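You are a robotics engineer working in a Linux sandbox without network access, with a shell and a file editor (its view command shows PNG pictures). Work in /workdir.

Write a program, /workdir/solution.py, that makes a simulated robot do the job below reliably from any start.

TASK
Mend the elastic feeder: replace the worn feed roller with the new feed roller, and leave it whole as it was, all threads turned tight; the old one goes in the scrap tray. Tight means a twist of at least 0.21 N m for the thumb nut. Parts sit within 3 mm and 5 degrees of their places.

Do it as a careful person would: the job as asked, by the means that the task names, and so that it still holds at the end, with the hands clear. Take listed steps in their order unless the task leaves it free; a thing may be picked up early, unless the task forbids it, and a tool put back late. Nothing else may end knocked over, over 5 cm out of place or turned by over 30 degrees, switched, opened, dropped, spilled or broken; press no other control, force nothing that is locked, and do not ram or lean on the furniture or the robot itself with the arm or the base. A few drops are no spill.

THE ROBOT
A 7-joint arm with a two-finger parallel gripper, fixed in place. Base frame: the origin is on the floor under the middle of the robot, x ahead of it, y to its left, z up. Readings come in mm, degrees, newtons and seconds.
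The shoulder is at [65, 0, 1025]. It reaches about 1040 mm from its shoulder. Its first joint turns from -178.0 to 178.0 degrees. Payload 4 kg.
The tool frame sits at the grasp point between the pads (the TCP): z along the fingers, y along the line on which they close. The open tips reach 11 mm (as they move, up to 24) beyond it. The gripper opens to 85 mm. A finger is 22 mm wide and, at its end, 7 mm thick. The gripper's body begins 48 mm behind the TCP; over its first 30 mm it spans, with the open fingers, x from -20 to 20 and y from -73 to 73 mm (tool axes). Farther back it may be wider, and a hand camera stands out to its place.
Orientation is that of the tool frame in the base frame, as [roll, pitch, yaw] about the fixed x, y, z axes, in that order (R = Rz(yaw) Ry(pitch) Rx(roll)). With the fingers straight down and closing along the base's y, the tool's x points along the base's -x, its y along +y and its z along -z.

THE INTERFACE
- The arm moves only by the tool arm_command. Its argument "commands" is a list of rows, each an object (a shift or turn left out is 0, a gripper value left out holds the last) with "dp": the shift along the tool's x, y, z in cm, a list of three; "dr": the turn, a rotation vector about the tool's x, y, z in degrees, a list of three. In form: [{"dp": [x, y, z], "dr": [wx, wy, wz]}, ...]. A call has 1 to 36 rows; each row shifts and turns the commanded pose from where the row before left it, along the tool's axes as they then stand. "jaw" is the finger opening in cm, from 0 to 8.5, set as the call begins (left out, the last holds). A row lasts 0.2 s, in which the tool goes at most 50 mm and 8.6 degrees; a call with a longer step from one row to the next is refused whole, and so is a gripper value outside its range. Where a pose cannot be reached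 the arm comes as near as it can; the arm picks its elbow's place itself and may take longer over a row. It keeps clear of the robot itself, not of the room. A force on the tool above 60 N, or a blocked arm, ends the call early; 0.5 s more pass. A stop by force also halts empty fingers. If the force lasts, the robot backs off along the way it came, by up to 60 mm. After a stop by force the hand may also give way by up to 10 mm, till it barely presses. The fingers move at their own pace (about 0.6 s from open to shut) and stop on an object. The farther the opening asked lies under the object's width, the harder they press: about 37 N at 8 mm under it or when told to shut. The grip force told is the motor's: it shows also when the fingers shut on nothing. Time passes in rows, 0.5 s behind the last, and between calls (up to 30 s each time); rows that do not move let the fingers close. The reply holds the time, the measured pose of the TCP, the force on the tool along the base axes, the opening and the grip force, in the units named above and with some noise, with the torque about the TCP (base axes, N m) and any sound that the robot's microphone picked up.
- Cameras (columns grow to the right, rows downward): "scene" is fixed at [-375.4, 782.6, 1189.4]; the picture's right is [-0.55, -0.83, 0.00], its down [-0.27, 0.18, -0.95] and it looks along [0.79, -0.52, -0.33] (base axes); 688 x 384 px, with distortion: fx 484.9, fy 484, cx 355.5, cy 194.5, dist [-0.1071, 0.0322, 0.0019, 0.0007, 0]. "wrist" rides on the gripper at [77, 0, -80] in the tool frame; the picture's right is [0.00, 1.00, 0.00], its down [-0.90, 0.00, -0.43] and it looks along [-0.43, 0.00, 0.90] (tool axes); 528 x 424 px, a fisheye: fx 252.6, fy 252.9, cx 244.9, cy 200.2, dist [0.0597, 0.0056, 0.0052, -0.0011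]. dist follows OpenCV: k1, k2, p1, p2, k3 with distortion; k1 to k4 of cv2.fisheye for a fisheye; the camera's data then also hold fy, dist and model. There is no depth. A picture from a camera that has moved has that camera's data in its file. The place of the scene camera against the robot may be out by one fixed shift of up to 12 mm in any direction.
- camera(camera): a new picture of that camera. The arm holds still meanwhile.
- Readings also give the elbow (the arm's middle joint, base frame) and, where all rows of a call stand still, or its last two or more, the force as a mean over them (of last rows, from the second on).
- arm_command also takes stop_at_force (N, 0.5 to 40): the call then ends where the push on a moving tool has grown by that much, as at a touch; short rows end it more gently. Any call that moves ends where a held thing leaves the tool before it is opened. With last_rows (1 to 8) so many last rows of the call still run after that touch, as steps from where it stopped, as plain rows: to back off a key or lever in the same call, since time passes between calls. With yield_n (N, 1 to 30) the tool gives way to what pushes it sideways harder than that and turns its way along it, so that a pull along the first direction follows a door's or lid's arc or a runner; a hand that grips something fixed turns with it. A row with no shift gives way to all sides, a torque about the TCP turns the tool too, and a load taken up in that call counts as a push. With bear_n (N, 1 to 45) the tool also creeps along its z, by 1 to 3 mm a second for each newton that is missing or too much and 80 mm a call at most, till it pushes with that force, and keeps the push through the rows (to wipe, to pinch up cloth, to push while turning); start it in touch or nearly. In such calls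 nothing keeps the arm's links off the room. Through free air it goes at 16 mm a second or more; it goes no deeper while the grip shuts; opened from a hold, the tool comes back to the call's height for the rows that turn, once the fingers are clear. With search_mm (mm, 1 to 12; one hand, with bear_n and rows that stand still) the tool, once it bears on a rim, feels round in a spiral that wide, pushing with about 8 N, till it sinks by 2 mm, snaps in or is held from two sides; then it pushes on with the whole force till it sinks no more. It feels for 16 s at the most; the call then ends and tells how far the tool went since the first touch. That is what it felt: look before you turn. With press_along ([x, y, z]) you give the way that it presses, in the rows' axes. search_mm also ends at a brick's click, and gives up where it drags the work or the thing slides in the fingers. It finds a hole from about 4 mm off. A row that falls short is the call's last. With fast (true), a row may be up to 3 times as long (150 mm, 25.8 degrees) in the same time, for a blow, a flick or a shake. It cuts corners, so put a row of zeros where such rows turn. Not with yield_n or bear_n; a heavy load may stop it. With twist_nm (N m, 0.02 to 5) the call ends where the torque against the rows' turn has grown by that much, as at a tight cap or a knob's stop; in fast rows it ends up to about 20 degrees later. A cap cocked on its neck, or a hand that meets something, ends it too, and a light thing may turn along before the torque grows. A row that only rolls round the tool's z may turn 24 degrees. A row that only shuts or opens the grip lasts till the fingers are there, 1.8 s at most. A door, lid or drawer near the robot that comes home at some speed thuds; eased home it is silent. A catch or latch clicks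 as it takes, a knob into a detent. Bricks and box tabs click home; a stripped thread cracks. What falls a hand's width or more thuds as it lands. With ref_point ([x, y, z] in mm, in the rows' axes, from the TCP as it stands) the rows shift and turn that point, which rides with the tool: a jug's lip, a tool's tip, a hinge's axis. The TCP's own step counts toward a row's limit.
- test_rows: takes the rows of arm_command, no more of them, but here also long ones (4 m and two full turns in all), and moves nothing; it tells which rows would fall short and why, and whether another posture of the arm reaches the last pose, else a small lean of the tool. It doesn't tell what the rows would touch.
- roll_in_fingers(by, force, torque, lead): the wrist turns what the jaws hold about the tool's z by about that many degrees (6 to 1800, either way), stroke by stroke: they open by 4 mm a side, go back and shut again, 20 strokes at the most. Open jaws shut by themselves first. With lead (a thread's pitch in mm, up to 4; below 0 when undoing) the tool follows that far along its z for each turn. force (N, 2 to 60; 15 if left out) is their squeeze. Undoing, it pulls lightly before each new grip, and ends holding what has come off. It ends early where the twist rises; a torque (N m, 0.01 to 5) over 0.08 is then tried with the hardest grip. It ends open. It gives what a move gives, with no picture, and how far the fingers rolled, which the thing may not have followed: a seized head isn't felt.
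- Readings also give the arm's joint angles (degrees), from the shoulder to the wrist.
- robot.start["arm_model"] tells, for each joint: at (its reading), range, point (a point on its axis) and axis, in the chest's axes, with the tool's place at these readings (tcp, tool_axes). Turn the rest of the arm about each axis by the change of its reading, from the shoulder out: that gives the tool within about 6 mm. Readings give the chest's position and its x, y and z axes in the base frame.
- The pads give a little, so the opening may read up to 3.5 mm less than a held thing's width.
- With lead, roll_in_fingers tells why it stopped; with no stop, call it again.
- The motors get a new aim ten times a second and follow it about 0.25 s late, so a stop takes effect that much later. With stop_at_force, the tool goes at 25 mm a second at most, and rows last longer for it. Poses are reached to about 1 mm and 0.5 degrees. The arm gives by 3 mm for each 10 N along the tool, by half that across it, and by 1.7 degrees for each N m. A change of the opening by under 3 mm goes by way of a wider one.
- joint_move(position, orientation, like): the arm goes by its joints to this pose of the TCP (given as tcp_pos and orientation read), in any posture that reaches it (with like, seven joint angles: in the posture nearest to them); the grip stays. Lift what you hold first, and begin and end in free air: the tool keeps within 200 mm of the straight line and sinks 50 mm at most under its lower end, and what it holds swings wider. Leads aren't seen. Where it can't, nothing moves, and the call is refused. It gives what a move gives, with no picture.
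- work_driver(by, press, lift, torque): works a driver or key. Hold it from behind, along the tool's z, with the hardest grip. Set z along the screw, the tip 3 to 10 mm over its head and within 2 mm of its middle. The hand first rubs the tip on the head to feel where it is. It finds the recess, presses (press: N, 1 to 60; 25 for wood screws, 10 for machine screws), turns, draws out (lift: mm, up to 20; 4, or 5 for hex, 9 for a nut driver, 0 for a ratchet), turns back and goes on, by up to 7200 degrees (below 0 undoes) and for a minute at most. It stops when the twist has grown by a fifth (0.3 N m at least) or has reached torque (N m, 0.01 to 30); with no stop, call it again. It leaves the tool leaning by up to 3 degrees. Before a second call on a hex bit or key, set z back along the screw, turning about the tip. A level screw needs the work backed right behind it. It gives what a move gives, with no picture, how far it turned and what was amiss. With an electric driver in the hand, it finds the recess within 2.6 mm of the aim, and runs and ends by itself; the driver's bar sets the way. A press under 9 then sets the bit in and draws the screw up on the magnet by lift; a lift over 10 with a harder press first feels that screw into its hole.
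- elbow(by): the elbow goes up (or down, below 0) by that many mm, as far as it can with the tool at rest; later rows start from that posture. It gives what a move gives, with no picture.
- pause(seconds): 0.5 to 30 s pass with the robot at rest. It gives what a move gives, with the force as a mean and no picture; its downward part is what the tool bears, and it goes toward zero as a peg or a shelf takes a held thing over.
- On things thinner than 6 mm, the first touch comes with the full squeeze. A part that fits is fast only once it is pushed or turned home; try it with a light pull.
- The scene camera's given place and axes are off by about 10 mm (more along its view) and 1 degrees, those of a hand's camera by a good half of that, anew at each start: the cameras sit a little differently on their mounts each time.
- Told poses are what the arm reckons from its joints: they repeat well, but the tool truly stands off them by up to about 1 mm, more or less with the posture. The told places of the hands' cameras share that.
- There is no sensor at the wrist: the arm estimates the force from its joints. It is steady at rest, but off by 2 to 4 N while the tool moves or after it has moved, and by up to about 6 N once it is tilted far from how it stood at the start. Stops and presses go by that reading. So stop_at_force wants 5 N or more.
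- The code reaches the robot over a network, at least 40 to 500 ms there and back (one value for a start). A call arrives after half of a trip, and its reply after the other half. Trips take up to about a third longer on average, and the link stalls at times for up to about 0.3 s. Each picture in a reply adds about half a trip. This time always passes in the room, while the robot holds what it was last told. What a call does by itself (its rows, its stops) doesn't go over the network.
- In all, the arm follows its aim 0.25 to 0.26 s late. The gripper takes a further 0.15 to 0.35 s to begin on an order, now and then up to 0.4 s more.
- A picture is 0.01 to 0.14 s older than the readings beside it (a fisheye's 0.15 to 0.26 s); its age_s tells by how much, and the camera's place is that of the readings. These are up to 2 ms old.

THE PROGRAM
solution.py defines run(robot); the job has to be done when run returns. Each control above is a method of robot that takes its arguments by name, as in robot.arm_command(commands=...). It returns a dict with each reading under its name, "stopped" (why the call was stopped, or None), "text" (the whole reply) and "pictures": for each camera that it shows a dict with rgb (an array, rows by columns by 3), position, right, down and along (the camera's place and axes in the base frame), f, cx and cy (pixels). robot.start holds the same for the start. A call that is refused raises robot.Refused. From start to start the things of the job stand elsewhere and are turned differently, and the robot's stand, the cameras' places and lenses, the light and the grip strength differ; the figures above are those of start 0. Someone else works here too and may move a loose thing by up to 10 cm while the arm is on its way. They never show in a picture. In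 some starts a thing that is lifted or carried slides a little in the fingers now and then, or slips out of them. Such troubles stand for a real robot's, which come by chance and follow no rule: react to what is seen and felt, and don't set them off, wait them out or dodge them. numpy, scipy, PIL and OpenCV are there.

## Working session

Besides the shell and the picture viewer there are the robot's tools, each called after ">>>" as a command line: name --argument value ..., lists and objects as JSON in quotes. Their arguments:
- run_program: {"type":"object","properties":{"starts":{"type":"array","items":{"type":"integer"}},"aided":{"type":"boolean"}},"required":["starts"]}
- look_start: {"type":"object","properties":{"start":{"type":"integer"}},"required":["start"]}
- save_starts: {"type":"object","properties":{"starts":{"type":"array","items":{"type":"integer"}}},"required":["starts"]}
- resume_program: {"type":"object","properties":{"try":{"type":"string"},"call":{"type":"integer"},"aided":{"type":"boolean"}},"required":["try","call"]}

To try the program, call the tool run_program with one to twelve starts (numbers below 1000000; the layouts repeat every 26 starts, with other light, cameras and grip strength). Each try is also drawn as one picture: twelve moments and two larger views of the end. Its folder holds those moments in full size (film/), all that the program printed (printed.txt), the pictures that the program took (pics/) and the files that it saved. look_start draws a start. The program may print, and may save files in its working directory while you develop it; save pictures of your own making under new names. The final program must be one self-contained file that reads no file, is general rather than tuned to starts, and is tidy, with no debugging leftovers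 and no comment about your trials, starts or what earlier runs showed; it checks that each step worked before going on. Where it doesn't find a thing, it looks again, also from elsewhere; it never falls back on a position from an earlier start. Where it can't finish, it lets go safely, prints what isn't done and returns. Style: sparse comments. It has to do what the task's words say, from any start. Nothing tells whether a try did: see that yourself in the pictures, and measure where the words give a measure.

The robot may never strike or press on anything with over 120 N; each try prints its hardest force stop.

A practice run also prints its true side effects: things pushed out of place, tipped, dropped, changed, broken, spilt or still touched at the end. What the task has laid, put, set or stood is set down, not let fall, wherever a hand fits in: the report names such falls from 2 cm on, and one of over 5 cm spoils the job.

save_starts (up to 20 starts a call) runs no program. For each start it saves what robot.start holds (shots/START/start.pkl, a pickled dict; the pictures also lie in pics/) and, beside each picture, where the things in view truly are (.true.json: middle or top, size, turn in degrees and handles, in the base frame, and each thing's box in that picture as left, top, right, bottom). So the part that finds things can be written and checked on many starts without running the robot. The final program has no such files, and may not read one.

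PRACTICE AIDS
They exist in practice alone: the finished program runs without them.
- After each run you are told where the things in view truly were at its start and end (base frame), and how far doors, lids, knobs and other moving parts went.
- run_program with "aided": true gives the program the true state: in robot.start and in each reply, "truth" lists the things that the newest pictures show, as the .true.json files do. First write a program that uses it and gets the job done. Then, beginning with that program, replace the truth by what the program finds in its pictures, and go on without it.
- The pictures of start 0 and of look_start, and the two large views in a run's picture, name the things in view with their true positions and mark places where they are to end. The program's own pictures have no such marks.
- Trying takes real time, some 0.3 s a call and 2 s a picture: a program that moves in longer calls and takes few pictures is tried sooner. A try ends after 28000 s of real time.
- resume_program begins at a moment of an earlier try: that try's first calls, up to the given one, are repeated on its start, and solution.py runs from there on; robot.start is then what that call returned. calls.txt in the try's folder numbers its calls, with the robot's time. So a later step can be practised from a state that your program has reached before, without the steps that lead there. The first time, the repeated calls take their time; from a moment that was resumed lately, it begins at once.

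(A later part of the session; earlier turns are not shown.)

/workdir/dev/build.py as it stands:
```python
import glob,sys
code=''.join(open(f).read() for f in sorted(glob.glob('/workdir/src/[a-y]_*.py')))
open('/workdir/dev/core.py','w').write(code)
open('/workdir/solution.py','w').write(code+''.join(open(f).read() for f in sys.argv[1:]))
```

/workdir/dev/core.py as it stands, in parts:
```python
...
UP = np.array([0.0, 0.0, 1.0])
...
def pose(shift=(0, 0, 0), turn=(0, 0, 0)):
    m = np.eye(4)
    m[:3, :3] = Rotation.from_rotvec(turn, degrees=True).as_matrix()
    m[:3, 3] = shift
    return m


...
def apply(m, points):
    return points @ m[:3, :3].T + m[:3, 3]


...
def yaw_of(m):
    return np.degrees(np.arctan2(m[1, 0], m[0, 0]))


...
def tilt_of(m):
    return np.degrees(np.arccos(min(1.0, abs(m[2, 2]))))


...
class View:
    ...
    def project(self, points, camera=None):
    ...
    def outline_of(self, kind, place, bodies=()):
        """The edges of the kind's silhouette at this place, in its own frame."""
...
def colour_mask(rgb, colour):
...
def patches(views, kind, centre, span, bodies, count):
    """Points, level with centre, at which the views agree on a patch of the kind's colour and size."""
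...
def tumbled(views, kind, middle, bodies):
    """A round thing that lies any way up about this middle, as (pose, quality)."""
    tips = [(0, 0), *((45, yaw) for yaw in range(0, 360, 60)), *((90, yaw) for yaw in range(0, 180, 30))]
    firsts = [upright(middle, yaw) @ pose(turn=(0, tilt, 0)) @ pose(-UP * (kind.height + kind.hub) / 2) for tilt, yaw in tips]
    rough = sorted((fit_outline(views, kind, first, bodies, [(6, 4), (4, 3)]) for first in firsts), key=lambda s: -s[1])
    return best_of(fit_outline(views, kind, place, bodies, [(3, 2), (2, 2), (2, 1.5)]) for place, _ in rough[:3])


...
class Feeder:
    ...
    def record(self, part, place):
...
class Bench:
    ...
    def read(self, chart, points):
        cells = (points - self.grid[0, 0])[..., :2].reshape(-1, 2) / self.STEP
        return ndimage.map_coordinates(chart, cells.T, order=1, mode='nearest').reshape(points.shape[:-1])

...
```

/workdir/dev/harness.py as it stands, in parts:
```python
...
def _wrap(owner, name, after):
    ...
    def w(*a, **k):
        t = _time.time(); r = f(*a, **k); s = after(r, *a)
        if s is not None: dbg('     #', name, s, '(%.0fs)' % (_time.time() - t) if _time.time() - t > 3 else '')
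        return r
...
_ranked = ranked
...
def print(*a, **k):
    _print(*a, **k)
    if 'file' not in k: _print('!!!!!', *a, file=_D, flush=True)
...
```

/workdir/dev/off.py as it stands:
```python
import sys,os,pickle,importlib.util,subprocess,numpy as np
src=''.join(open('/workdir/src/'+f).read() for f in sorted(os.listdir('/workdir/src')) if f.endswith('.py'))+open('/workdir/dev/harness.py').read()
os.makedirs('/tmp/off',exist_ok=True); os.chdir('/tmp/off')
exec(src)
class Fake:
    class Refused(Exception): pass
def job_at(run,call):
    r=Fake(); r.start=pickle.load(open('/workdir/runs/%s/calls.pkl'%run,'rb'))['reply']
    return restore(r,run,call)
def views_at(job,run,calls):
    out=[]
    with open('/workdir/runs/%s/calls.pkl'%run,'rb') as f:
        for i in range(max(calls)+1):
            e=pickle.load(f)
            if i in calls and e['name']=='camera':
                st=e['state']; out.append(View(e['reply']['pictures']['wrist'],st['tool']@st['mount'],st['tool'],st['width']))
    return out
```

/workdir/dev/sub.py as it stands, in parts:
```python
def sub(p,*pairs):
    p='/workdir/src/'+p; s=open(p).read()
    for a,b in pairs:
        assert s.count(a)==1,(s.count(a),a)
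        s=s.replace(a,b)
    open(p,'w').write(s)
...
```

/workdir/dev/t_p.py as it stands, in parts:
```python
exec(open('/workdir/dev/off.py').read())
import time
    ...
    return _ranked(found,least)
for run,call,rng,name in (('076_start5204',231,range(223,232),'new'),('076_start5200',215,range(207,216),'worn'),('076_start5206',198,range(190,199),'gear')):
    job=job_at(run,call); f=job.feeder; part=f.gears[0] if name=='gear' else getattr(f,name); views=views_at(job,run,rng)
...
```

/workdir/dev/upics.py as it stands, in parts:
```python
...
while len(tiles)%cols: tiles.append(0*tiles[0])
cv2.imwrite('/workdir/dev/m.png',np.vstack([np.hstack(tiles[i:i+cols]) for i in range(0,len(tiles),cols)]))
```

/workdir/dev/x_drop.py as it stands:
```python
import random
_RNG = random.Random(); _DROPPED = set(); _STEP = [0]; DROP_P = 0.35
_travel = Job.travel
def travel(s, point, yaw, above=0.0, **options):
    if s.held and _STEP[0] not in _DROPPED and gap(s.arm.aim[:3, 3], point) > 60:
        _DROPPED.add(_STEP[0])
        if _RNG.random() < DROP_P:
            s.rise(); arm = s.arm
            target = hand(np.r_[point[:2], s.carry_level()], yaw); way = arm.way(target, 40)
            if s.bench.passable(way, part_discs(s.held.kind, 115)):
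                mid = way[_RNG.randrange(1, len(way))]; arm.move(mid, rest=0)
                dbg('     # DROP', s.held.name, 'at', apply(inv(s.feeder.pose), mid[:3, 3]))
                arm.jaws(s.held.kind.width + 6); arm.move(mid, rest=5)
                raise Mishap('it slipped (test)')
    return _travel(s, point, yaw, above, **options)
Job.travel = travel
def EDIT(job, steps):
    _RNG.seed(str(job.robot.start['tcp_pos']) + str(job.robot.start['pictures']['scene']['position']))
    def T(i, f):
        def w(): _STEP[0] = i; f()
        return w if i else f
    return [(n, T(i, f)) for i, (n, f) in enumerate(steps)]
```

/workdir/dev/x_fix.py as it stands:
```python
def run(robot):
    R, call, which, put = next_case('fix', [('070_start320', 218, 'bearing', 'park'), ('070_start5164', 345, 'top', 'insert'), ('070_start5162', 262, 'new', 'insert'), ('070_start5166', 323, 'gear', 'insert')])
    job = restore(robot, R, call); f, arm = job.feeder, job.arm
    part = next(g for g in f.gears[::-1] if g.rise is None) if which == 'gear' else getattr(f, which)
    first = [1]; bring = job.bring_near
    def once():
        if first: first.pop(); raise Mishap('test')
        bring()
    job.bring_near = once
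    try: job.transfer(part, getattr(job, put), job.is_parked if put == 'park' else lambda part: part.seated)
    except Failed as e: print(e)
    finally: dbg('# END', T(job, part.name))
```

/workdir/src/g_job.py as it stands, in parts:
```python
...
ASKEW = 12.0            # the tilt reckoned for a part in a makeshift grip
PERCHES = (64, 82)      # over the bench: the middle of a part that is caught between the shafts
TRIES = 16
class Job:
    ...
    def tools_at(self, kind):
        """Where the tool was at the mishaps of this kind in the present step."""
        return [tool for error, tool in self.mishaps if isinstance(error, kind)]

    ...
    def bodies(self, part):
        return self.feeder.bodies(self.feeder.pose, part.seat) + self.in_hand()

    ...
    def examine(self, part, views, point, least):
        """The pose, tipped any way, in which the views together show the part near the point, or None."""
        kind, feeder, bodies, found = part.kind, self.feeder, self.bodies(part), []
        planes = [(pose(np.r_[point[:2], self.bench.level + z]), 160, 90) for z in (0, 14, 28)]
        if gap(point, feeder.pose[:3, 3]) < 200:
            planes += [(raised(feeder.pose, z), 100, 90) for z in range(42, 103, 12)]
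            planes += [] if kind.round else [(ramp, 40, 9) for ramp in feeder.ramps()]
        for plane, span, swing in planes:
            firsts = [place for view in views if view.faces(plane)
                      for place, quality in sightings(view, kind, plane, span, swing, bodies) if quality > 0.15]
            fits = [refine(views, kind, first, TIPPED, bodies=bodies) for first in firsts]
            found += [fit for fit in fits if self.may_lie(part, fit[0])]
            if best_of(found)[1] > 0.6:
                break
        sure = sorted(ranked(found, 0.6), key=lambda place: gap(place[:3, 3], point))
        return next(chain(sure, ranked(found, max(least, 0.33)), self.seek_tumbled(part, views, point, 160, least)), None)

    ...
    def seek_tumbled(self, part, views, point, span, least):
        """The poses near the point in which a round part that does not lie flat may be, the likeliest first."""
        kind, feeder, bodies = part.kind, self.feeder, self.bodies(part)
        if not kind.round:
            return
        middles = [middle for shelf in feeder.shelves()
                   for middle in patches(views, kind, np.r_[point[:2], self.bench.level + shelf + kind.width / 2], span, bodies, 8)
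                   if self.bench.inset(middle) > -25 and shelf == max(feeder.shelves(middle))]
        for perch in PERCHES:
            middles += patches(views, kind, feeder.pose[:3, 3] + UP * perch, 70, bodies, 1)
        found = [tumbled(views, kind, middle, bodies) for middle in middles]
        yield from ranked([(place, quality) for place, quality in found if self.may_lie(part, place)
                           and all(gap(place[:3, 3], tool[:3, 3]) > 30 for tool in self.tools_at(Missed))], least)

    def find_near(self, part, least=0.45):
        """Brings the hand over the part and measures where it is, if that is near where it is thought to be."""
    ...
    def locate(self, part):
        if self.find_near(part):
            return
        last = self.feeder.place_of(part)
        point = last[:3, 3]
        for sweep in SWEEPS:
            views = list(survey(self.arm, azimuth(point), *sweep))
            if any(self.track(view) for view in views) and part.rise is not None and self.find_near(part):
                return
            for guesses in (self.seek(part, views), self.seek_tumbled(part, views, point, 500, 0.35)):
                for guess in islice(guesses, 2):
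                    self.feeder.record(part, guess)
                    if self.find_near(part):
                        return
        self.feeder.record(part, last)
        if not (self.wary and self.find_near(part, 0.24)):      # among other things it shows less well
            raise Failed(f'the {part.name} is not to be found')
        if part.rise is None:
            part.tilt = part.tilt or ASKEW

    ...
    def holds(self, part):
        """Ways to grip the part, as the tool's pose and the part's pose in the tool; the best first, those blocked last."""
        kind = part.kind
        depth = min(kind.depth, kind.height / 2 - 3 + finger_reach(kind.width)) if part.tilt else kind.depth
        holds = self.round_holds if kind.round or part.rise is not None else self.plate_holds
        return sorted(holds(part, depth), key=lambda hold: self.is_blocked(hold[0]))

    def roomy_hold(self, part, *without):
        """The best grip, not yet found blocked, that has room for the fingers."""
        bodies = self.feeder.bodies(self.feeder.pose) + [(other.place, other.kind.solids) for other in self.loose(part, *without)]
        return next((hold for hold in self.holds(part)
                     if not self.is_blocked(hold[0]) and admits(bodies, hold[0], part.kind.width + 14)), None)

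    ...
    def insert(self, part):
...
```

```bash
cd /workdir; cat > dev/t_p2.py <<'E'
exec(open('/workdir/dev/off.py').read())
run='076_start5204'
job=job_at(run,231); f=job.feeder; part=f.new; kind=part.kind; views=views_at(job,run,range(223,232)); bodies=job.bodies(part)
for perch in (58,64,70,76,82,88):
    ms=patches(views,kind,f.pose[:3,3]+UP*perch,70,bodies,2)
    print(perch,[(m.round().tolist(),)+(lambda r:(apply(r[0],UP*15).round().tolist(),round(tilt_of(r[0])),round(float(r[1]),2)))(tumbled(views,kind,m,bodies)) for m in ms])
r=tumbled(views,kind,np.array([502,372,786.]),bodies); print(apply(r[0],UP*15),tilt_of(r[0]),r[1])
ims=[]
for v in views:
    im=v.picture['rgb'].copy(); im[colour_mask(v.rgb,'black')]//=1
    m=colour_mask(v.rgb,'black'); im2=im.copy(); im2[m]=(255,0,255)
    for uv in v.project(apply(r[0],v.outline_of(kind,r[0],bodies)[:,0])): cv2.circle(im,tuple(uv.astype(int)),1,(255,255,0),-1)
    ims.append(np.vstack([im[:300,80:440],im2[:300,80:440]]))
cv2.imwrite('/workdir/dev/m.png',np.hstack(ims)[...,::-1])
E
python dev/t_p2.py
```

```text
58 [([526.0, 347.0, 762.0], [526.0, 348.0, 752.0], 42, 0.22), ([511.0, 389.0, 762.0], [508.0, 385.0, 768.0], 85, 0.2)]
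64 [([523.0, 350.0, 768.0], [523.0, 351.0, 769.0], 1, 0.23), ([511.0, 389.0, 768.0], [511.0, 385.0, 771.0], 88, 0.23)]
70 [([517.0, 353.0, 774.0], [514.0, 356.0, 777.0], 56, 0.27), ([511.0, 383.0, 774.0], [509.0, 380.0, 781.0], 82, 0.26)]
76 [([508.0, 383.0, 780.0], [507.0, 376.0, 783.0], 33, 0.41), ([508.0, 362.0, 780.0], [508.0, 362.0, 774.0], 11, 0.35)]
82 [([514.0, 374.0, 786.0], [514.0, 371.0, 782.0], 69, 0.35), ([505.0, 356.0, 786.0], [504.0, 359.0, 794.0], 4, 0.27)]
88 [([511.0, 374.0, 792.0], [510.0, 372.0, 784.0], 40, 0.4), ([502.0, 356.0, 792.0], [500.0, 355.0, 793.0], 26, 0.25)]
[502.7 371.5 784.7] 76.42071897914411 0.626005264679348
```

View /workdir/dev/m.png

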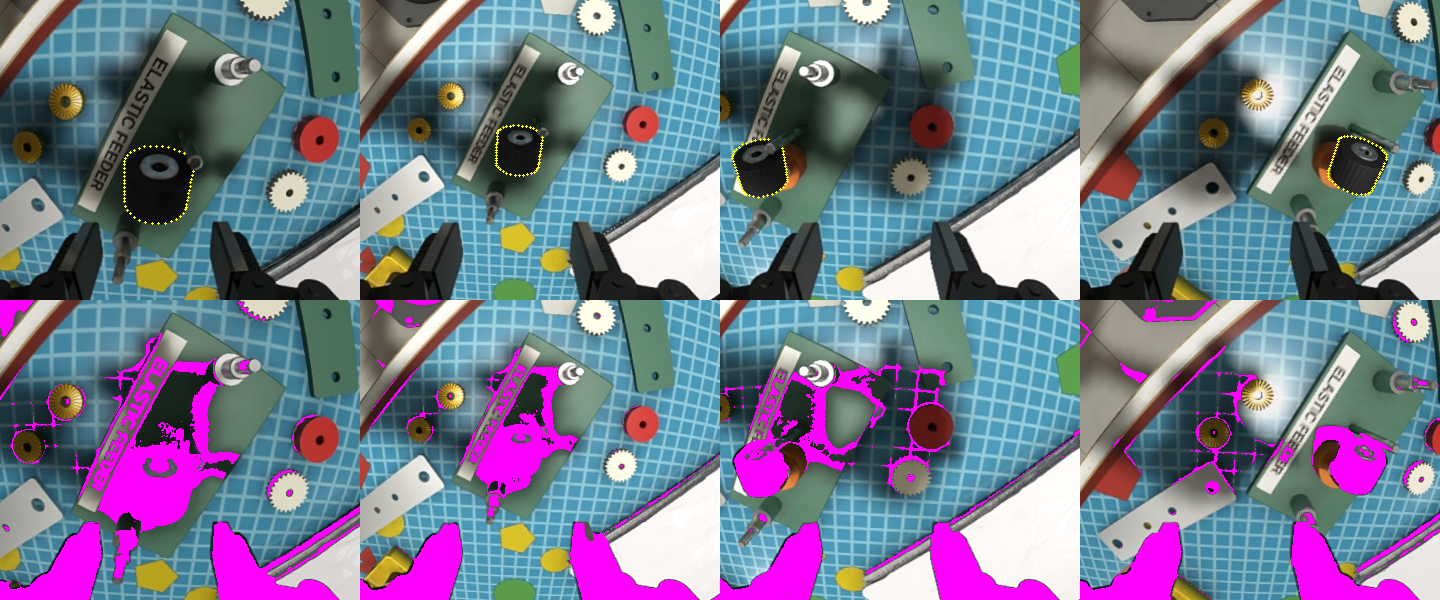

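```bash
cd /workdir; cat > /tmp/ed.py <<'E'
import sys; sys.path.insert(0,'/workdir/dev')
from sub import *
sub('g_job.py',
('''        found = [tumbled(views, kind, middle, bodies) for middle in middles]
''','''        found = [tumbled(views, kind, middle, bodies) for middle in middles]
        for _ in range(3):      # shadows and neighbours put a patch off the thing's middle
            found += [tumbled(views, kind, apply(place, UP * kind.height / 2), bodies) for place in islice(ranked(found, 0.2), 3)]
'''),("PERCHES = (64, 82)  ","PERCHES = (64, 76, 88)"),("PERCHES = (64, 76, 88)    #","PERCHES = (64, 76, 88)  #"))
E
python /tmp/ed.py; cat > dev/t_p.py <<'E'
exec(open('/workdir/dev/off.py').read())
import time
def ranked(found, least):
    if least>0.3: print('  ',[(apply(p,UP*K.height/2).round().tolist(),round(tilt_of(p)),round(float(q),2)) for p,q in sorted(found,key=lambda s:-s[1])[:2]])
    return _ranked(found,least)
for run,call,rng,name,true in (('076_start5204',231,range(223,232),'new','502 372 786 t69'),('076_start5200',215,range(207,216),'worn','t90'),('076_start5206',198,range(190,199),'gear','none'),('070_start5162',269,range(261,270),'new','568 -129 729 t53'),('070_start5162',307,range(298,308),'new','t79')):
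    job=job_at(run,call); f=job.feeder; part=f.gears[0] if name=='gear' else getattr(f,name); K=part.kind; views=views_at(job,run,rng)
    print(run,true)
    t=time.time(); p=next(job.seek_tumbled(part,views,part.place[:3,3],160,0.45),None); print('  ',len(views),time.time()-t, None if p is None else apply(p,UP*part.kind.height/2))
    if p is not None:
        f.record(part,p); print('  ',part.tilt,part.place[:3,3],yaw_of(part.place)); h=job.roomy_hold(part); print('  ',h and (h[0][:3,3],yaw_of(h[0])),[(h[0][:3,3],round(yaw_of(h[0]))) for h in job.holds(part)][:3])
E
python dev/t_p.py; grep -n "find_near.*worn" runs/076_start5200/dbg.txt | head -2 | cut -c1-160;  grep -n "find_near.*new feed" runs/070_start5162/dbg.txt | sed -n 3p | cut -c1-160
```

```text
076_start5204 502 372 786 t69
   [([504.0, 372.0, 785.0], 68, 0.6), ([504.0, 372.0, 785.0], 68, 0.6)]
   4 8.531986951828003 [504.  371.5 785.5]
   68.35992729056815 [504.  371.5 770.5] 178.30730991524484
   (array([504. , 371.5, 805.3]), np.float64(-1.6926900847551563)) [(array([504. , 371.5, 805.3]), -2), (array([504. , 371.5, 805.3]), 178)]
076_start5200 t90
   [([509.0, 398.0, 722.0], 86, 0.52), ([509.0, 398.0, 722.0], 86, 0.52)]
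   4 7.419171094894409 [508.6 398.4 722. ]
   85.5279863914197 [508.6 398.4 707. ] 19.037708625330495
   None [(array([508.6, 398.4, 741.8]), -161), (array([508.6, 398.4, 741.8]), 19)]
076_start5206 none
   [([608.0, -7.0, 729.0], 85, 0.37), ([608.0, -7.0, 729.0], 86, 0.37)]
   4 9.2645423412323 None
070_start5162 568 -129 729 t53
   [([567.0, -128.0, 727.0], 57, 0.6), ([568.0, -129.0, 727.0], 51, 0.6)]
   4 6.465916395187378 [ 567.1 -128.3  727.4]
   56.889461475272945 [ 567.1 -128.3  712.4] 133.34181707594246
   (array([ 567.1, -128.3,  747.2]), np.float64(-46.65818292405754)) [(array([ 567.1, -128.3,  747.2]), -47), (array([ 567.1, -128.3,  747.2]), 133)]
070_start5162 t79
   [([567.0, -115.0, 726.0], 76, 0.58), ([567.0, -115.0, 726.0], 76, 0.58)]
   4 6.242945194244385 [ 567.4 -115.   726. ]
   75.72351185441869 [ 567.4 -115.   711. ] 123.17664424878595
   (array([ 567.4, -115. ,  745.8]), np.float64(-56.82335575121405)) [(array([ 567.4, -115. ,  745.8]), -57), (array([ 567.4, -115. ,  745.8]), 123)]
320:     # find_near False worn feed roller rise None tilt 0 true [508.0, 398.0, 724.0] err - yaw 108.0/76.2 tilt 90 (21s)
353:     # find_near False worn feed roller rise None tilt 51 true [508.0, 398.0, 724.0] err - yaw 108.0/14.7 tilt 90 (26s)
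428:     # find_near False new feed roller rise None tilt 15 true [567.0, -115.0, 726.0] err - yaw -150.0/161.8 tilt 79 (15s)
```

```bash
cd /workdir; cat > /tmp/ed.py <<'E'
import sys; sys.path.insert(0,'/workdir/dev')
from sub import *
sub('g_job.py',
("ranked(found, max(least, 0.33))","ranked(found, least)"),
("        if not (self.wary and self.find_near(part, 0.24)):      # among other things it shows less well\n",
 "        if not self.wary or self.tools_at(Missed) or not self.find_near(part, 0.33):    # half hidden, it fits less well\n"))
E
python /tmp/ed.py; sed -i "s/next_case('fix', \[.*\])$/next_case('fix', [('076_start5204', 224, 'new', 'insert')] * 5)/" dev/x_fix.py; rm -f dev/case_fix.txt; python dev/build.py dev/harness.py dev/x_fix.py; grep -E "^22[2-5] " runs/076_start5204/dbg.txt | cut -c1-100; sed -n '/def examine/,/picking up and putting/p' src/g_job.py
```

```text
222 542 travel/travel/move n=25 [513.7, 371.7, 862.9] [179.6, -0.3, -175.8] F [0.0, -0.9, -0.3] w 60
223 544 travel/travel/move n=3 jaw=5.4 [513.8, 371.7, 846.2] [179.8, 0.1, -175.8] F [-1.2, 1.0, -1.7
224 pic vantages/look/look
225 547 travel/travel/move n=4 jaw=5.4 [513.6, 372.0, 926.8] [179.8, 0.1, -175.8] F [-0.2, -1.8, -1.
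    def examine(self, part, views, point, least):
        """The pose, tipped any way, in which the views together show the part near the point, or None."""
        kind, feeder, bodies, found = part.kind, self.feeder, self.bodies(part), []
        planes = [(pose(np.r_[point[:2], self.bench.level + z]), 160, 90) for z in (0, 14, 28)]
        if gap(point, feeder.pose[:3, 3]) < 200:
            planes += [(raised(feeder.pose, z), 100, 90) for z in range(42, 103, 12)]
            planes += [] if kind.round else [(ramp, 40, 9) for ramp in feeder.ramps()]
        for plane, span, swing in planes:
            firsts = [place for view in views if view.faces(plane)
                      for place, quality in sightings(view, kind, plane, span, swing, bodies) if quality > 0.15]
            fits = [refine(views, kind, first, TIPPED, bodies=bodies) for first in firsts]
            found += [fit for fit in fits if self.may_lie(part, fit[0])]
            if best_of(found)[1] > 0.6:
                break
        sure = sorted(ranked(found, 0.6), key=lambda place: gap(place[:3, 3], point))
        return next(chain(sure, ranked(found, least), self.seek_tumbled(part, views, point, 160, least)), None)

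    def seek(self, part, views):
        """The places on the bench at which the part shows in these wide views, the likeliest first."""
        kind, bodies = part.kind, self.bodies(part)
        places = [place for view in views
                  for place, quality in sightings(view, kind, pose(np.r_[view.camera[:2, 3], self.bench.level]), 500, 90, bodies, 5)
                  if quality > 0.3 and self.may_lie(part, place)
                  and all(gap(place[:3, 3], other.place[:3, 3]) > 25 for other in self.loose(part) if other.kind.round)]
        yield from ranked([(place, sum(refine([view], kind, place, FLAT, bodies=bodies)[1] ** 2 for view in views))
                           for place in places], 0.25)

    def seek_tumbled(self, part, views, point, span, least):
        """The poses near the point in which a round part that does not lie flat may be, the likeliest first."""
        kind, feeder, bodies = part.kind, self.feeder, self.bodies(part)
        if not kind.round:
            return
        middles = [middle for shelf in feeder.shelves()
                   for middle in patches(views, kind, np.r_[point[:2], self.bench.level + shelf + kind.width / 2], span, bodies, 8)
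                   if self.bench.inset(middle) > -25 and shelf == max(feeder.shelves(middle))]
        for perch in PERCHES:
            middles += patches(views, kind, feeder.pose[:3, 3] + UP * perch, 70, bodies, 1)
        found = [tumbled(views, kind, middle, bodies) for middle in middles]
        for _ in range(3):      # shadows and neighbours put a patch off the thing's middle
            found += [tumbled(views, kind, apply(place, UP * kind.height / 2), bodies) for place in islice(ranked(found, 0.2), 3)]
        yield from ranked([(place, quality) for place, quality in found if self.may_lie(part, place)
                           and all(gap(place[:3, 3], tool[:3, 3]) > 30 for tool in self.tools_at(Missed))], least)

    def find_near(self, part, least=0.45):
        """Brings the hand over the part and measures where it is, if that is near where it is thought to be."""
        feeder = self.feeder
        options = {} if self.held else {'jaw': (min(part.kind.width, 52) + 14) / 10}
        for _ in range(4):
            point, views = feeder.place_of(part)[:3, 3], []
            for view in self.vantages(point, self.hand_yaws(part)[0], **options):
                views.append(view)
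                if gap(point, feeder.pose[:3, 3]) < 120:
                    self.track(view)
                place = None if part.tilt or (self.wary and part.rise is None) else self.recognise(view, part)
                if place is not None:
                    break
            else:
                place = self.examine(part, views, point, least)
            if place is None:
                return False
            feeder.record(part, place)
            if gap(part.place[:3, 3], point) < (12 if len(views) == 1 else 100 if part.tilt else 45):
                return True
        return False

    def locate(self, part):
        if self.find_near(part):
            return
        last = self.feeder.place_of(part)
        point = last[:3, 3]
        for sweep in SWEEPS:
            views = list(survey(self.arm, azimuth(point), *sweep))
            if any(self.track(view) for view in views) and part.rise is not None and self.find_near(part):
                return
            for guesses in (self.seek(part, views), self.seek_tumbled(part, views, point, 500, 0.35)):
                for guess in islice(guesses, 2):
                    self.feeder.record(part, guess)
                    if self.find_near(part):
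                        return
        self.feeder.record(part, last)
        if not self.wary or self.tools_at(Missed) or not self.find_near(part, 0.33):    # half hidden, it fits less well
            raise Failed(f'the {part.name} is not to be found')
        if part.rise is None:
            part.tilt = part.tilt or ASKEW

    # -- picking up and putting down
```

>>> resume_program --try "076_start5204" --call 224 --aided true

```text
start 5204: the program ran to its end; ended at 671 s after 64 calls; force stops 0; side effects: none; picture: runs/077_start5204/film.png
truly, at the start (base frame, mm): elastic feeder base middle [500.0, 381.0, 754.0], turned -26.0 degrees; feed roller middle [670.0, 276.0, 719.0], turned 15.0 degrees; pinch roller middle [518.0, 372.0, 735.0], turned -26.0 degrees; bearing plate middle [500.0, 381.0, 758.0], turned -26.0 degrees; top plate middle [500.0, 381.0, 781.0], turned -26.0 degrees; hand wheel middle [481.0, 390.0, 794.0], turned -26.0 degrees; thumb nut middle [430.0, 415.0, 792.0], turned -26.0 degrees; thumb nut middle [570.0, 347.0, 792.0], turned -26.0 degrees; worn feed roller middle [481.0, 390.0, 735.0], turned -26.0 degrees; scrap top [757.0, 177.0, 708.0], turned -45.0 degrees; iron plug middle [233.0, 643.0, 725.0], turned 135.0 degrees
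truly, at the end (base frame, mm): elastic feeder base middle [500.0, 381.0, 754.0], turned -26.0 degrees; feed roller middle [482.0, 390.0, 735.0], turned 154.0 degrees; pinch roller middle [518.0, 372.0, 735.0], turned -26.0 degrees; bearing plate middle [606.0, 185.0, 708.0], turned -56.0 degrees; gear middle [359.0, 446.0, 710.0], turned -93.0 degrees; gear middle [531.0, 502.0, 710.0], turned -11.0 degrees; top plate middle [340.0, 502.0, 708.0], turned 19.0 degrees; hand wheel middle [474.0, 517.0, 713.0], turned 4.0 degrees; thumb nut middle [500.0, 251.0, 711.0], turned 0.0 degrees; thumb nut middle [460.0, 291.0, 711.0], turned -75.0 degrees; worn feed roller middle [757.0, 176.0, 723.0], turned 110.0 degrees; scrap top [757.0, 177.0, 708.0], turned -45.0 degrees; poly mailer middle [649.0, 692.0, 734.0], its own corners [[883.0, 633.0, 733.0], [614.0, 929.0, 735.0], [415.0, 750.0, 733.0], [685.0, 454.0, 733.0]], 100% lying open; banded mailer bundle middle [651.0, 693.0, 718.0], turned 131.0 degrees; scrap tray middle [757.0, 177.0, 720.0], turned -45.0 degrees; iron plug middle [233.0, 643.0, 725.0], turned 135.0 degrees
new feed roller: test; trying again
```

```bash
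cd /workdir; python dev/build.py; dev/story.sh 077
```

```text
q.38/.32; q.40/.32; q.48/.40; q.63/.48; found@10 r- t77/69; grip40; quarter; q.84/.25; found@49 r- t0/None; grip39; feel; found@64 r0.0 t0/180; END []; 
```

```bash
cd /workdir; cat > /tmp/ed.py <<'E'
import sys; sys.path.insert(0,'/workdir/dev')
from sub import *
sub('g_job.py',
("        if not self.wary or self.tools_at(Missed) or not self.find_near(part, 0.33):    # half hidden, it fits less well\n",
 "        may_be_half_hidden = self.wary and not self.tools_at(Missed)\n        if not (may_be_half_hidden and self.find_near(part, least=0.33)):\n"))
E
python /tmp/ed.py; sed -i "s/t = _time.time(); r = f(\*a, \*\*k); s = after(r, \*a)/t = _time.time(); r = f(*a, **k); s = after(r, *a)/" dev/harness.py; python dev/build.py dev/harness.py dev/x_drop.py
```

```text
(no output)
```

>>> run_program --starts '[5210,5211,5212,5213,5219,5220,5221,5222,5223,5225]' --aided true

```text
start 5210: the program ran to its end; ended at 1227 s after 516 calls; force stops 0; side effects: none; picture: runs/078_start5210/film.png
truly, at the start (base frame, mm): elastic feeder base middle [382.0, 513.0, 754.0], turned -109.0 degrees; feed roller middle [506.0, 424.0, 719.0], turned -10.0 degrees; pinch roller middle [375.0, 493.0, 735.0], turned -109.0 degrees; bearing plate middle [382.0, 513.0, 758.0], turned -109.0 degrees; gear middle [388.0, 532.0, 768.0], turned -109.0 degrees; gear middle [375.0, 493.0, 768.0], turned -101.0 degrees; top plate middle [382.0, 513.0, 781.0], turned -109.0 degrees; hand wheel middle [388.0, 532.0, 794.0], turned -109.0 degrees; thumb nut middle [407.0, 586.0, 792.0], turned -109.0 degrees; thumb nut middle [357.0, 439.0, 792.0], turned -109.0 degrees; worn feed roller middle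 [388.0, 532.0, 735.0], turned -109.0 degrees; scrap top [359.0, 253.0, 708.0], turned 120.0 degrees; scrap tray middle [359.0, 253.0, 720.0], turned 120.0 degrees; leaflet middle [424.0, -58.0, 837.0], turned -94.0 degrees
truly, at the end (base frame, mm): elastic feeder base middle [382.0, 512.0, 754.0], turned -108.0 degrees; feed roller middle [389.0, 532.0, 735.0], turned 5.0 degrees; pinch roller middle [376.0, 493.0, 735.0], turned -108.0 degrees; bearing plate middle [382.0, 513.0, 758.0], turned -108.0 degrees; gear middle [389.0, 532.0, 768.0], turned -94.0 degrees; gear middle [376.0, 493.0, 768.0], turned -131.0 degrees; top plate middle [383.0, 513.0, 781.0], turned -108.0 degrees; hand wheel middle [389.0, 532.0, 794.0], turned -107.0 degrees; thumb nut middle [407.0, 586.0, 792.0], turned -60.0 degrees; thumb nut middle [357.0, 438.0, 792.0], turned -61.0 degrees; worn feed roller middle [357.0, 253.0, 723.0], turned -94.0 degrees; scrap top [359.0, 253.0, 708.0], turned 120.0 degrees; scrap tray middle [359.0, 253.0, 720.0], turned 120.0 degrees; iron plug middle [420.0, 890.0, 725.0], turned 90.0 degrees; poly mailer middle [748.0, 630.0, 734.0], its own corners [[872.0, 424.0, 733.0], [890.0, 823.0, 735.0], [623.0, 837.0, 733.0], [605.0, 437.0, 733.0]], 100% lying open; banded mailer bundle middle [750.0, 630.0, 718.0], turned 86.0 degrees
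gear: it slipped (test); trying again
bearing plate: it slipped (test); trying again
gear: the fingers did not close on it; trying again
gear: it slipped (test); trying again
top plate: it slipped (test); trying again
The feeder is mended.

start 5211: the program ran to its end; ended at 748 s after 275 calls; force stops 0; side effects: none; picture: runs/078_start5211/film.png
truly, at the start (base frame, mm): elastic feeder base middle [667.0, 13.0, 754.0], turned -151.0 degrees; feed roller middle [489.0, -70.0, 719.0], turned -42.0 degrees; pinch roller middle [649.0, 3.0, 735.0], turned -151.0 degrees; bearing plate middle [667.0, 13.0, 758.0], turned -151.0 degrees; top plate middle [667.0, 13.0, 781.0], turned -151.0 degrees; hand wheel middle [685.0, 23.0, 794.0], turned -151.0 degrees; thumb nut middle [735.0, 51.0, 792.0], turned -151.0 degrees; thumb nut middle [599.0, -25.0, 792.0], turned -151.0 degrees; worn feed roller middle [685.0, 23.0, 735.0], turned -151.0 degrees; scrap top [539.0, -192.0, 708.0], turned 152.0 degrees; scrap tray middle [539.0, -192.0, 720.0], turned 152.0 degrees
truly, at the end (base frame, mm): 
hand wheel: it slipped (test); trying again
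thumb nut: it slipped (test); trying again
top plate: it slipped (test); trying again
Stopped: the top plate is not to be found. Not done: take off the top plate; take off the gear; take off the gear; take off the bearing plate; put the worn roller in the tray; fit the new feed roller; fit the bearing plate; fit the gear; fit the gear; fit the top plate; fit the thumb nut; fit the thumb nut; fit the hand wheel; put the feeder back in its place

start 5212: the program ran to its end; ended at 697 s after 330 calls; force stops 0; side effects: none; picture: runs/078_start5212/film.png
truly, at the start (base frame, mm): elastic feeder base middle [697.0, 228.0, 754.0], turned -84.0 degrees; feed roller middle [720.0, 22.0, 719.0], turned -40.0 degrees; pinch roller middle [700.0, 208.0, 735.0], turned -84.0 degrees; bearing plate middle [697.0, 228.0, 758.0], turned -84.0 degrees; gear middle [695.0, 249.0, 768.0], turned -84.0 degrees; gear middle [700.0, 208.0, 768.0], turned -76.0 degrees; top plate middle [697.0, 228.0, 781.0], turned -84.0 degrees; hand wheel middle [695.0, 249.0, 794.0], turned -84.0 degrees; thumb nut middle [689.0, 306.0, 792.0], turned -84.0 degrees; thumb nut middle [706.0, 151.0, 792.0], turned -84.0 degrees; worn feed roller middle [695.0, 249.0, 735.0], turned -84.0 degrees; scrap top [710.0, -160.0, 708.0], turned -90.0 degrees
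truly, at the end (base frame, mm): elastic feeder base middle [697.0, 228.0, 754.0], turned -84.0 degrees; feed roller middle [720.0, 22.0, 719.0], turned -40.0 degrees; pinch roller middle [700.0, 208.0, 735.0], turned -84.0 degrees; bearing plate middle [697.0, 228.0, 758.0], turned -84.0 degrees; gear middle [695.0, 249.0, 768.0], turned -84.0 degrees; gear middle [700.0, 208.0, 768.0], turned -76.0 degrees; top plate middle [698.0, 228.0, 781.0], turned -84.0 degrees; hand wheel middle [708.0, -47.0, 713.0], turned -100.0 degrees; thumb nut middle [559.0, 220.0, 711.0], turned 131.0 degrees; thumb nut middle [542.0, 151.0, 711.0], turned 45.0 degrees; worn feed roller middle [695.0, 249.0, 735.0], turned -84.0 degrees; scrap top [710.0, -160.0, 708.0], turned -90.0 degrees; scrap tray middle [710.0, -160.0, 720.0], turned -90.0 degrees; poly mailer middle [998.0, 280.0, 734.0], its own corners [[1122.0, 73.0, 733.0], [1141.0, 473.0, 735.0], [874.0, 487.0, 733.0], [855.0, 87.0, 733.0]], 100% lying open; banded mailer bundle middle [1000.0, 280.0, 718.0], turned 86.0 degrees; iron plug middle [670.0, 540.0, 725.0], turned 90.0 degrees
hand wheel: it slipped (test); trying again
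thumb nut: it slipped (test); trying again
thumb nut: it slipped (test); trying again
thumb nut: the arm did not get to its place; trying again
thumb nut: the arm did not get to its place; trying again
thumb nut: the arm did not get to its place; trying again
thumb nut: the arm did not get to its place; trying again
thumb nut: the arm did not get to its place; trying again
thumb nut: the arm did not get to its place; trying again
thumb nut: the arm did not get to its place; trying again
thumb nut: the arm did not get to its place; trying again
thumb nut: the arm did not get to its place; trying again
thumb nut: the arm did not get to its place; trying again
thumb nut: the arm did not get to its place; trying again
thumb nut: the arm did not get to its place; trying again
thumb nut: the arm did not get to its place; trying again
thumb nut: the arm did not get to its place; trying again
thumb nut: the arm did not get to its place; trying again
Stopped: the thumb nut cannot be brought to its place. Not done: take off the thumb nut; take off the top plate; take off the gear; take off the gear; take off the bearing plate; put the worn roller in the tray; fit the new feed roller; fit the bearing plate; fit the gear; fit the gear; fit the top plate; fit the thumb nut; fit the thumb nut; fit the hand wheel; put the feeder back in its place

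start 5213: the program ran to its end; ended at 2517 s after 1125 calls; force stops 0; side effects: none; picture: runs/078_start5213/film.png
truly, at the start (base frame, mm): elastic feeder base middle [384.0, 357.0, 754.0], turned -19.0 degrees; feed roller middle [611.0, 189.0, 719.0], turned 165.0 degrees; pinch roller middle [404.0, 351.0, 735.0], turned -19.0 degrees; bearing plate middle [384.0, 357.0, 758.0], turned -19.0 degrees; top plate middle [384.0, 357.0, 781.0], turned -19.0 degrees; hand wheel middle [365.0, 364.0, 794.0], turned -19.0 degrees; thumb nut middle [310.0, 382.0, 792.0], turned -19.0 degrees; thumb nut middle [458.0, 332.0, 792.0], turned -19.0 degrees; worn feed roller middle [365.0, 364.0, 735.0], turned -19.0 degrees; scrap top [677.0, 74.0, 708.0], turned 22.0 degrees; iron plug middle [233.0, 502.0, 725.0], turned 135.0 degrees
truly, at the end (base frame, mm): elastic feeder base middle [384.0, 357.0, 754.0], turned -19.0 degrees; feed roller middle [365.0, 364.0, 735.0], turned 135.0 degrees; pinch roller middle [404.0, 351.0, 735.0], turned -19.0 degrees; bearing plate middle [385.0, 357.0, 758.0], turned -19.0 degrees; top plate middle [385.0, 358.0, 781.0], turned -19.0 degrees; hand wheel middle [388.0, 460.0, 713.0], turned 93.0 degrees; thumb nut middle [380.0, 259.0, 711.0], turned -94.0 degrees; thumb nut middle [458.0, 332.0, 800.0], turned -155.0 degrees; worn feed roller middle [676.0, 80.0, 723.0], turned 14.0 degrees; scrap top [676.0, 77.0, 708.0], turned 28.0 degrees; iron plug middle [233.0, 502.0, 725.0], turned 135.0 degrees; poly mailer middle [649.0, 550.0, 734.0], its own corners [[883.0, 492.0, 733.0], [614.0, 787.0, 735.0], [415.0, 608.0, 733.0], [685.0, 313.0, 733.0]], 100% lying open; banded mailer bundle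 middle [651.0, 552.0, 718.0], turned 131.0 degrees; scrap tray middle [676.0, 77.0, 720.0], turned 28.0 degrees
top plate: it slipped (test); trying again
gear: it slipped (test); trying again
bearing plate: it slipped (test); trying again
bearing plate: it slipped from the fingers; trying again
top plate: it slipped (test); trying again
top plate: it slid in the fingers; trying again
top plate: it slid in the fingers; trying again
top plate: it slipped from the fingers; trying again
thumb nut: it slipped (test); trying again
thumb nut: something is in the way of the hand; trying again
thumb nut: something is in the way of the hand; trying again
thumb nut: something is in the way of the hand; trying again
thumb nut: something is in the way of the hand; trying again
thumb nut: something is in the way of the hand; trying again
thumb nut: something is in the way of the hand; trying again
thumb nut: something is in the way of the hand; trying again
thumb nut: the fingers did not close on it; trying again
thumb nut: something is in the way of the hand; trying again
thumb nut: something is in the way of the hand; trying again
thumb nut: something is in the way of the hand; trying again
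thumb nut: something is in the way of the hand; trying again
thumb nut: something is in the way of the hand; trying again
Stopped: the thumb nut cannot be brought to its place. Not done: fit the thumb nut; fit the thumb nut; fit the hand wheel; put the feeder back in its place

start 5219: the program ran to its end; ended at 1333 s after 470 calls; force stops 0; side effects: none; picture: runs/078_start5219/film.png
truly, at the start (base frame, mm): elastic feeder base middle [442.0, -484.0, 754.0], turned -73.0 degrees; feed roller middle [310.0, -515.0, 719.0], turned 98.0 degrees; pinch roller middle [449.0, -503.0, 735.0], turned -73.0 degrees; bearing plate middle [442.0, -484.0, 758.0], turned -73.0 degrees; top plate middle [442.0, -484.0, 781.0], turned -73.0 degrees; hand wheel middle [436.0, -464.0, 794.0], turned -73.0 degrees; thumb nut middle [419.0, -409.0, 792.0], turned -73.0 degrees; thumb nut middle [466.0, -558.0, 792.0], turned -73.0 degrees; worn feed roller middle [436.0, -464.0, 735.0], turned -73.0 degrees; scrap top [269.0, -713.0, 708.0], turned -8.0 degrees; poly mailer middle [698.0, -320.0, 734.0], its own corners [[823.0, -526.0, 733.0], [841.0, -127.0, 735.0], [574.0, -113.0, 733.0], [555.0, -513.0, 733.0]], 100% lying open; iron plug middle [370.0, -60.0, 725.0], turned 90.0 degrees; banded mailer bundle middle [700.0, -320.0, 718.0], turned 86.0 degrees
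truly, at the end (base frame, mm): elastic feeder base middle [442.0, -484.0, 754.0], turned -73.0 degrees; feed roller middle [436.0, -465.0, 735.0], turned 83.0 degrees; pinch roller middle [448.0, -503.0, 735.0], turned -73.0 degrees; bearing plate middle [442.0, -484.0, 758.0], turned -73.0 degrees; top plate middle [442.0, -484.0, 781.0], turned -72.0 degrees; hand wheel middle [436.0, -464.0, 794.0], turned 29.0 degrees; thumb nut middle [419.0, -409.0, 792.0], turned 97.0 degrees; thumb nut middle [466.0, -558.0, 792.0], turned -56.0 degrees; worn feed roller middle [271.0, -714.0, 723.0], turned -73.0 degrees; scrap top [269.0, -713.0, 708.0], turned -8.0 degrees; poly mailer middle [698.0, -320.0, 734.0], its own corners [[823.0, -526.0, 733.0], [841.0, -127.0, 735.0], [574.0, -113.0, 733.0], [555.0, -513.0, 733.0]], 100% lying open; banded mailer bundle middle [700.0, -320.0, 718.0], turned 86.0 degrees; scrap tray middle [269.0, -713.0, 720.0], turned -8.0 degrees
hand wheel: it slipped (test); trying again
thumb nut: it slipped (test); trying again
thumb nut: something is in the way of the hand; trying again
gear: it slipped (test); trying again
The feeder is mended.

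start 5220: the program ran to its end; ended at 1641 s after 717 calls; force stops 0; side effects: ef worn was dropped, not set down; picture: runs/078_start5220/film.png
truly, at the start (base frame, mm): elastic feeder base middle [629.0, -57.0, 754.0], turned -120.0 degrees; feed roller middle [431.0, -111.0, 719.0], turned -90.0 degrees; pinch roller middle [619.0, -75.0, 735.0], turned -120.0 degrees; bearing plate middle [629.0, -57.0, 758.0], turned -120.0 degrees; gear middle [640.0, -39.0, 768.0], turned -120.0 degrees; gear middle [619.0, -75.0, 768.0], turned -112.0 degrees; top plate middle [629.0, -57.0, 781.0], turned -120.0 degrees; hand wheel middle [640.0, -39.0, 794.0], turned -120.0 degrees; thumb nut middle [668.0, 10.0, 792.0], turned -120.0 degrees; thumb nut middle [590.0, -125.0, 792.0], turned -120.0 degrees; worn feed roller middle [640.0, -39.0, 735.0], turned -120.0 degrees; scrap top [424.0, -297.0, 708.0], turned -135.0 degrees; scrap tray middle [424.0, -297.0, 720.0], turned -135.0 degrees
truly, at the end (base frame, mm): 
thumb nut: it slipped (test); trying again
worn feed roller: it slipped (test); trying again
gear: it slipped (test); trying again
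gear: it slipped (test); trying again
thumb nut: it slipped (test); trying again
hand wheel: it slipped (test); trying again
hand wheel: it is upside down; trying again
The feeder is mended.

start 5221: the program ran to its end; ended at 1037 s after 402 calls; force stops 0; side effects: none; picture: runs/078_start5221/film.png
truly, at the start (base frame, mm): elastic feeder base middle [672.0, -57.0, 754.0], turned -111.0 degrees; feed roller middle [494.0, -135.0, 719.0], turned 114.0 degrees; pinch roller middle [664.0, -76.0, 735.0], turned -111.0 degrees; bearing plate middle [672.0, -57.0, 758.0], turned -111.0 degrees; gear middle [679.0, -37.0, 768.0], turned -111.0 degrees; gear middle [664.0, -76.0, 768.0], turned -103.0 degrees; top plate middle [672.0, -57.0, 781.0], turned -111.0 degrees; hand wheel middle [679.0, -37.0, 794.0], turned -111.0 degrees; thumb nut middle [699.0, 16.0, 792.0], turned -111.0 degrees; thumb nut middle [644.0, -129.0, 792.0], turned -111.0 degrees; worn feed roller middle [679.0, -37.0, 735.0], turned -111.0 degrees; scrap top [424.0, -297.0, 708.0], turned -135.0 degrees
truly, at the end (base frame, mm): elastic feeder base middle [672.0, -56.0, 754.0], turned -111.0 degrees; feed roller middle [679.0, -37.0, 735.0], turned -157.0 degrees; pinch roller middle [664.0, -76.0, 735.0], turned -111.0 degrees; bearing plate middle [672.0, -57.0, 758.0], turned -111.0 degrees; top plate middle [672.0, -57.0, 781.0], turned -111.0 degrees; hand wheel middle [679.0, -37.0, 794.0], turned -111.0 degrees; thumb nut middle [699.0, 16.0, 792.0], turned -23.0 degrees; thumb nut middle [644.0, -129.0, 792.0], turned 57.0 degrees; worn feed roller middle [426.0, -299.0, 723.0], turned 144.0 degrees; scrap top [424.0, -297.0, 708.0],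 turned -135.0 degrees; poly mailer middle [939.0, -190.0, 734.0], its own corners [[881.0, -424.0, 733.0], [1176.0, -154.0, 735.0], [997.0, 44.0, 733.0], [702.0, -225.0, 733.0]], 100% lying open; banded mailer bundle middle [940.0, -191.0, 718.0], turned 41.0 degrees; iron plug middle [891.0, 226.0, 725.0], turned 45.0 degrees; scrap tray middle [424.0, -297.0, 720.0], turned -135.0 degrees
thumb nut: it slipped (test); trying again
thumb nut: it slipped (test); trying again
top plate: it slipped (test); trying again
The feeder is mended.

start 5222: the program ran to its end; ended at 1646 s after 613 calls; force stops 0; side effects: none; picture: runs/078_start5222/film.png
truly, at the start (base frame, mm): elastic feeder base middle [177.0, -660.0, 754.0], turned -178.0 degrees; feed roller middle [-11.0, -426.0, 719.0], turned -131.0 degrees; pinch roller middle [156.0, -661.0, 735.0], turned -178.0 degrees; bearing plate middle [177.0, -660.0, 758.0], turned -178.0 degrees; gear middle [197.0, -660.0, 768.0], turned -178.0 degrees; gear middle [156.0, -661.0, 768.0], turned -171.0 degrees; top plate middle [177.0, -660.0, 781.0], turned -178.0 degrees; hand wheel middle [197.0, -660.0, 794.0], turned -178.0 degrees; thumb nut middle [255.0, -658.0, 792.0], turned -178.0 degrees; thumb nut middle [99.0, -663.0, 792.0], turned -178.0 degrees; worn feed roller middle [197.0, -660.0, 735.0], turned -178.0 degrees; scrap top [-9.0, -582.0, 708.0], turned -93.0 degrees
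truly, at the end (base frame, mm): elastic feeder base middle [177.0, -660.0, 754.0], turned -178.0 degrees; feed roller middle [197.0, -660.0, 735.0], turned 54.0 degrees; pinch roller middle [156.0, -661.0, 735.0], turned -178.0 degrees; bearing plate middle [177.0, -660.0, 758.0], turned -178.0 degrees; gear middle [197.0, -660.0, 768.0], turned -44.0 degrees; gear middle [156.0, -661.0, 768.0], turned -171.0 degrees; top plate middle [177.0, -660.0, 781.0], turned -178.0 degrees; hand wheel middle [197.0, -659.0, 794.0], turned -172.0 degrees; thumb nut middle [255.0, -658.0, 792.0], turned -81.0 degrees; thumb nut middle [99.0, -662.0, 792.0], turned -63.0 degrees; worn feed roller middle [-9.0, -581.0, 723.0], turned 175.0 degrees; scrap top [-9.0, -582.0, 708.0], turned -93.0 degrees; scrap tray middle [-9.0, -582.0, 720.0], turned -93.0 degrees; poly mailer middle [280.0, -898.0, 734.0], its own corners [[73.0, -1022.0, 733.0], [473.0, -1041.0, 735.0], [487.0, -774.0, 733.0], [87.0, -755.0, 733.0]], 100% lying open; banded mailer bundle middle [280.0, -900.0, 718.0], turned -4.0 degrees; iron plug middle [540.0, -570.0, 725.0], turned 0.0 degrees
hand wheel: it slipped (test); trying again
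thumb nut: it slipped (test); trying again
gear: it slipped (test); trying again
worn feed roller: it slipped (test); trying again
new feed roller: the fingers did not close on it; trying again
bearing plate: it slipped (test); trying again
The feeder is mended.

start 5223: the program ran to its end; ended at 1509 s after 603 calls; force stops 0; side effects: ef nut1 was dropped, not set down; ef mid was dropped, not set down; ef roller was dropped, not set down; picture: runs/078_start5223/film.png
truly, at the start (base frame, mm): elastic feeder base middle [657.0, 1.0, 754.0], turned -98.0 degrees; feed roller middle [454.0, -198.0, 719.0], turned -129.0 degrees; pinch roller middle [654.0, -19.0, 735.0], turned -98.0 degrees; bearing plate middle [657.0, 1.0, 758.0], turned -98.0 degrees; gear middle [659.0, 21.0, 768.0], turned -98.0 degrees; gear middle [654.0, -19.0, 768.0], turned -91.0 degrees; top plate middle [657.0, 1.0, 781.0], turned -98.0 degrees; hand wheel middle [659.0, 21.0, 794.0], turned -98.0 degrees; thumb nut middle [668.0, 78.0, 792.0], turned -98.0 degrees; thumb nut middle [645.0, -76.0, 792.0], turned -98.0 degrees; worn feed roller middle [659.0, 21.0, 735.0], turned -98.0 degrees; scrap top [354.0, -368.0, 708.0], turned -135.0 degrees; scrap tray middle [354.0, -368.0, 720.0], turned -135.0 degrees
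truly, at the end (base frame, mm): elastic feeder base middle [656.0, 1.0, 754.0], turned -98.0 degrees; feed roller middle [660.0, 21.0, 735.0], turned 162.0 degrees; pinch roller middle [653.0, -19.0, 735.0], turned -98.0 degrees; bearing plate middle [657.0, 1.0, 758.0], turned 82.0 degrees; gear middle [660.0, 21.0, 768.0], turned -98.0 degrees; gear middle [654.0, -19.0, 768.0], turned -106.0 degrees; top plate middle [657.0, 1.0, 781.0], turned -98.0 degrees; hand wheel middle [659.0, 21.0, 794.0], turned -23.0 degrees; thumb nut middle [668.0, 78.0, 792.0], turned 144.0 degrees; thumb nut middle [645.0, -76.0, 792.0], turned -180.0 degrees; worn feed roller middle [355.0, -368.0, 723.0], turned 127.0 degrees; scrap top [354.0, -368.0, 708.0], turned -135.0 degrees; iron plug middle [820.0, 156.0, 725.0], turned 45.0 degrees; poly mailer middle [868.0, -260.0, 734.0], its own corners [[810.0, -494.0, 733.0], [1106.0, -225.0, 735.0], [926.0, -26.0, 733.0], [631.0, -296.0, 733.0]], 100% lying open; banded mailer bundle middle [870.0, -262.0, 718.0], turned 41.0 degrees
hand wheel: it slipped (test); trying again
thumb nut: it slipped (test); trying again
thumb nut: it slipped (test); trying again
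top plate: it slipped (test); trying again
bearing plate: it slipped (test); trying again
new feed roller: it slipped (test); trying again
bearing plate: it slipped (test); trying again
gear: it slipped (test); trying again
thumb nut: it slipped (test); trying again
hand wheel: it is upside down; trying again
The feeder is mended.

start 5225: the program ran to its end; ended at 1707 s after 647 calls; force stops 0; side effects: none; picture: runs/078_start5225/film.png
truly, at the start (base frame, mm): elastic feeder base middle [542.0, 505.0, 754.0], turned -119.0 degrees; feed roller middle [484.0, 98.0, 719.0], turned -49.0 degrees; pinch roller middle [532.0, 488.0, 735.0], turned -119.0 degrees; bearing plate middle [542.0, 505.0, 758.0], turned -119.0 degrees; gear middle [552.0, 523.0, 768.0], turned -119.0 degrees; gear middle [532.0, 488.0, 768.0], turned -112.0 degrees; top plate middle [542.0, 505.0, 781.0], turned -119.0 degrees; hand wheel middle [552.0, 523.0, 794.0], turned -119.0 degrees; thumb nut middle [580.0, 573.0, 792.0], turned -119.0 degrees; thumb nut middle [504.0, 437.0, 792.0], turned -119.0 degrees; worn feed roller middle [552.0, 523.0, 735.0], turned -119.0 degrees; scrap top [580.0, 260.0, 708.0], turned 96.0 degrees
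truly, at the end (base frame, mm): elastic feeder base middle [540.0, 507.0, 754.0], turned -118.0 degrees; feed roller middle [550.0, 524.0, 735.0], turned -114.0 degrees; pinch roller middle [530.0, 489.0, 735.0], turned -118.0 degrees; bearing plate middle [540.0, 507.0, 758.0], turned -119.0 degrees; gear middle [550.0, 525.0, 768.0], turned -120.0 degrees; gear middle [530.0, 489.0, 768.0], turned -112.0 degrees; top plate middle [540.0, 507.0, 781.0], turned -119.0 degrees; hand wheel middle [549.0, 525.0, 794.0], turned -118.0 degrees; thumb nut middle [577.0, 575.0, 792.0], turned -56.0 degrees; thumb nut middle [503.0, 438.0, 792.0], turned -69.0 degrees; worn feed roller middle [580.0, 260.0, 723.0], turned -85.0 degrees; scrap top [580.0, 260.0, 708.0], turned 96.0 degrees; scrap tray middle [580.0, 260.0, 720.0], turned 96.0 degrees; iron plug middle [570.0, 740.0, 725.0], turned 90.0 degrees; poly mailer middle [898.0, 480.0, 734.0], its own corners [[1022.0, 274.0, 733.0], [1040.0, 673.0, 735.0], [773.0, 687.0, 733.0], [755.0, 287.0, 733.0]], 100% lying open
thumb nut: it slipped (test); trying again
worn feed roller: it slipped (test); trying again
bearing plate: it slipped from the fingers; trying again
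bearing plate: it slid in the fingers; trying again
bearing plate: it slipped from the fingers; trying again
The feeder is mended.
```

```bash
cd /workdir; python dev/build.py
```

```text
(no output)
```

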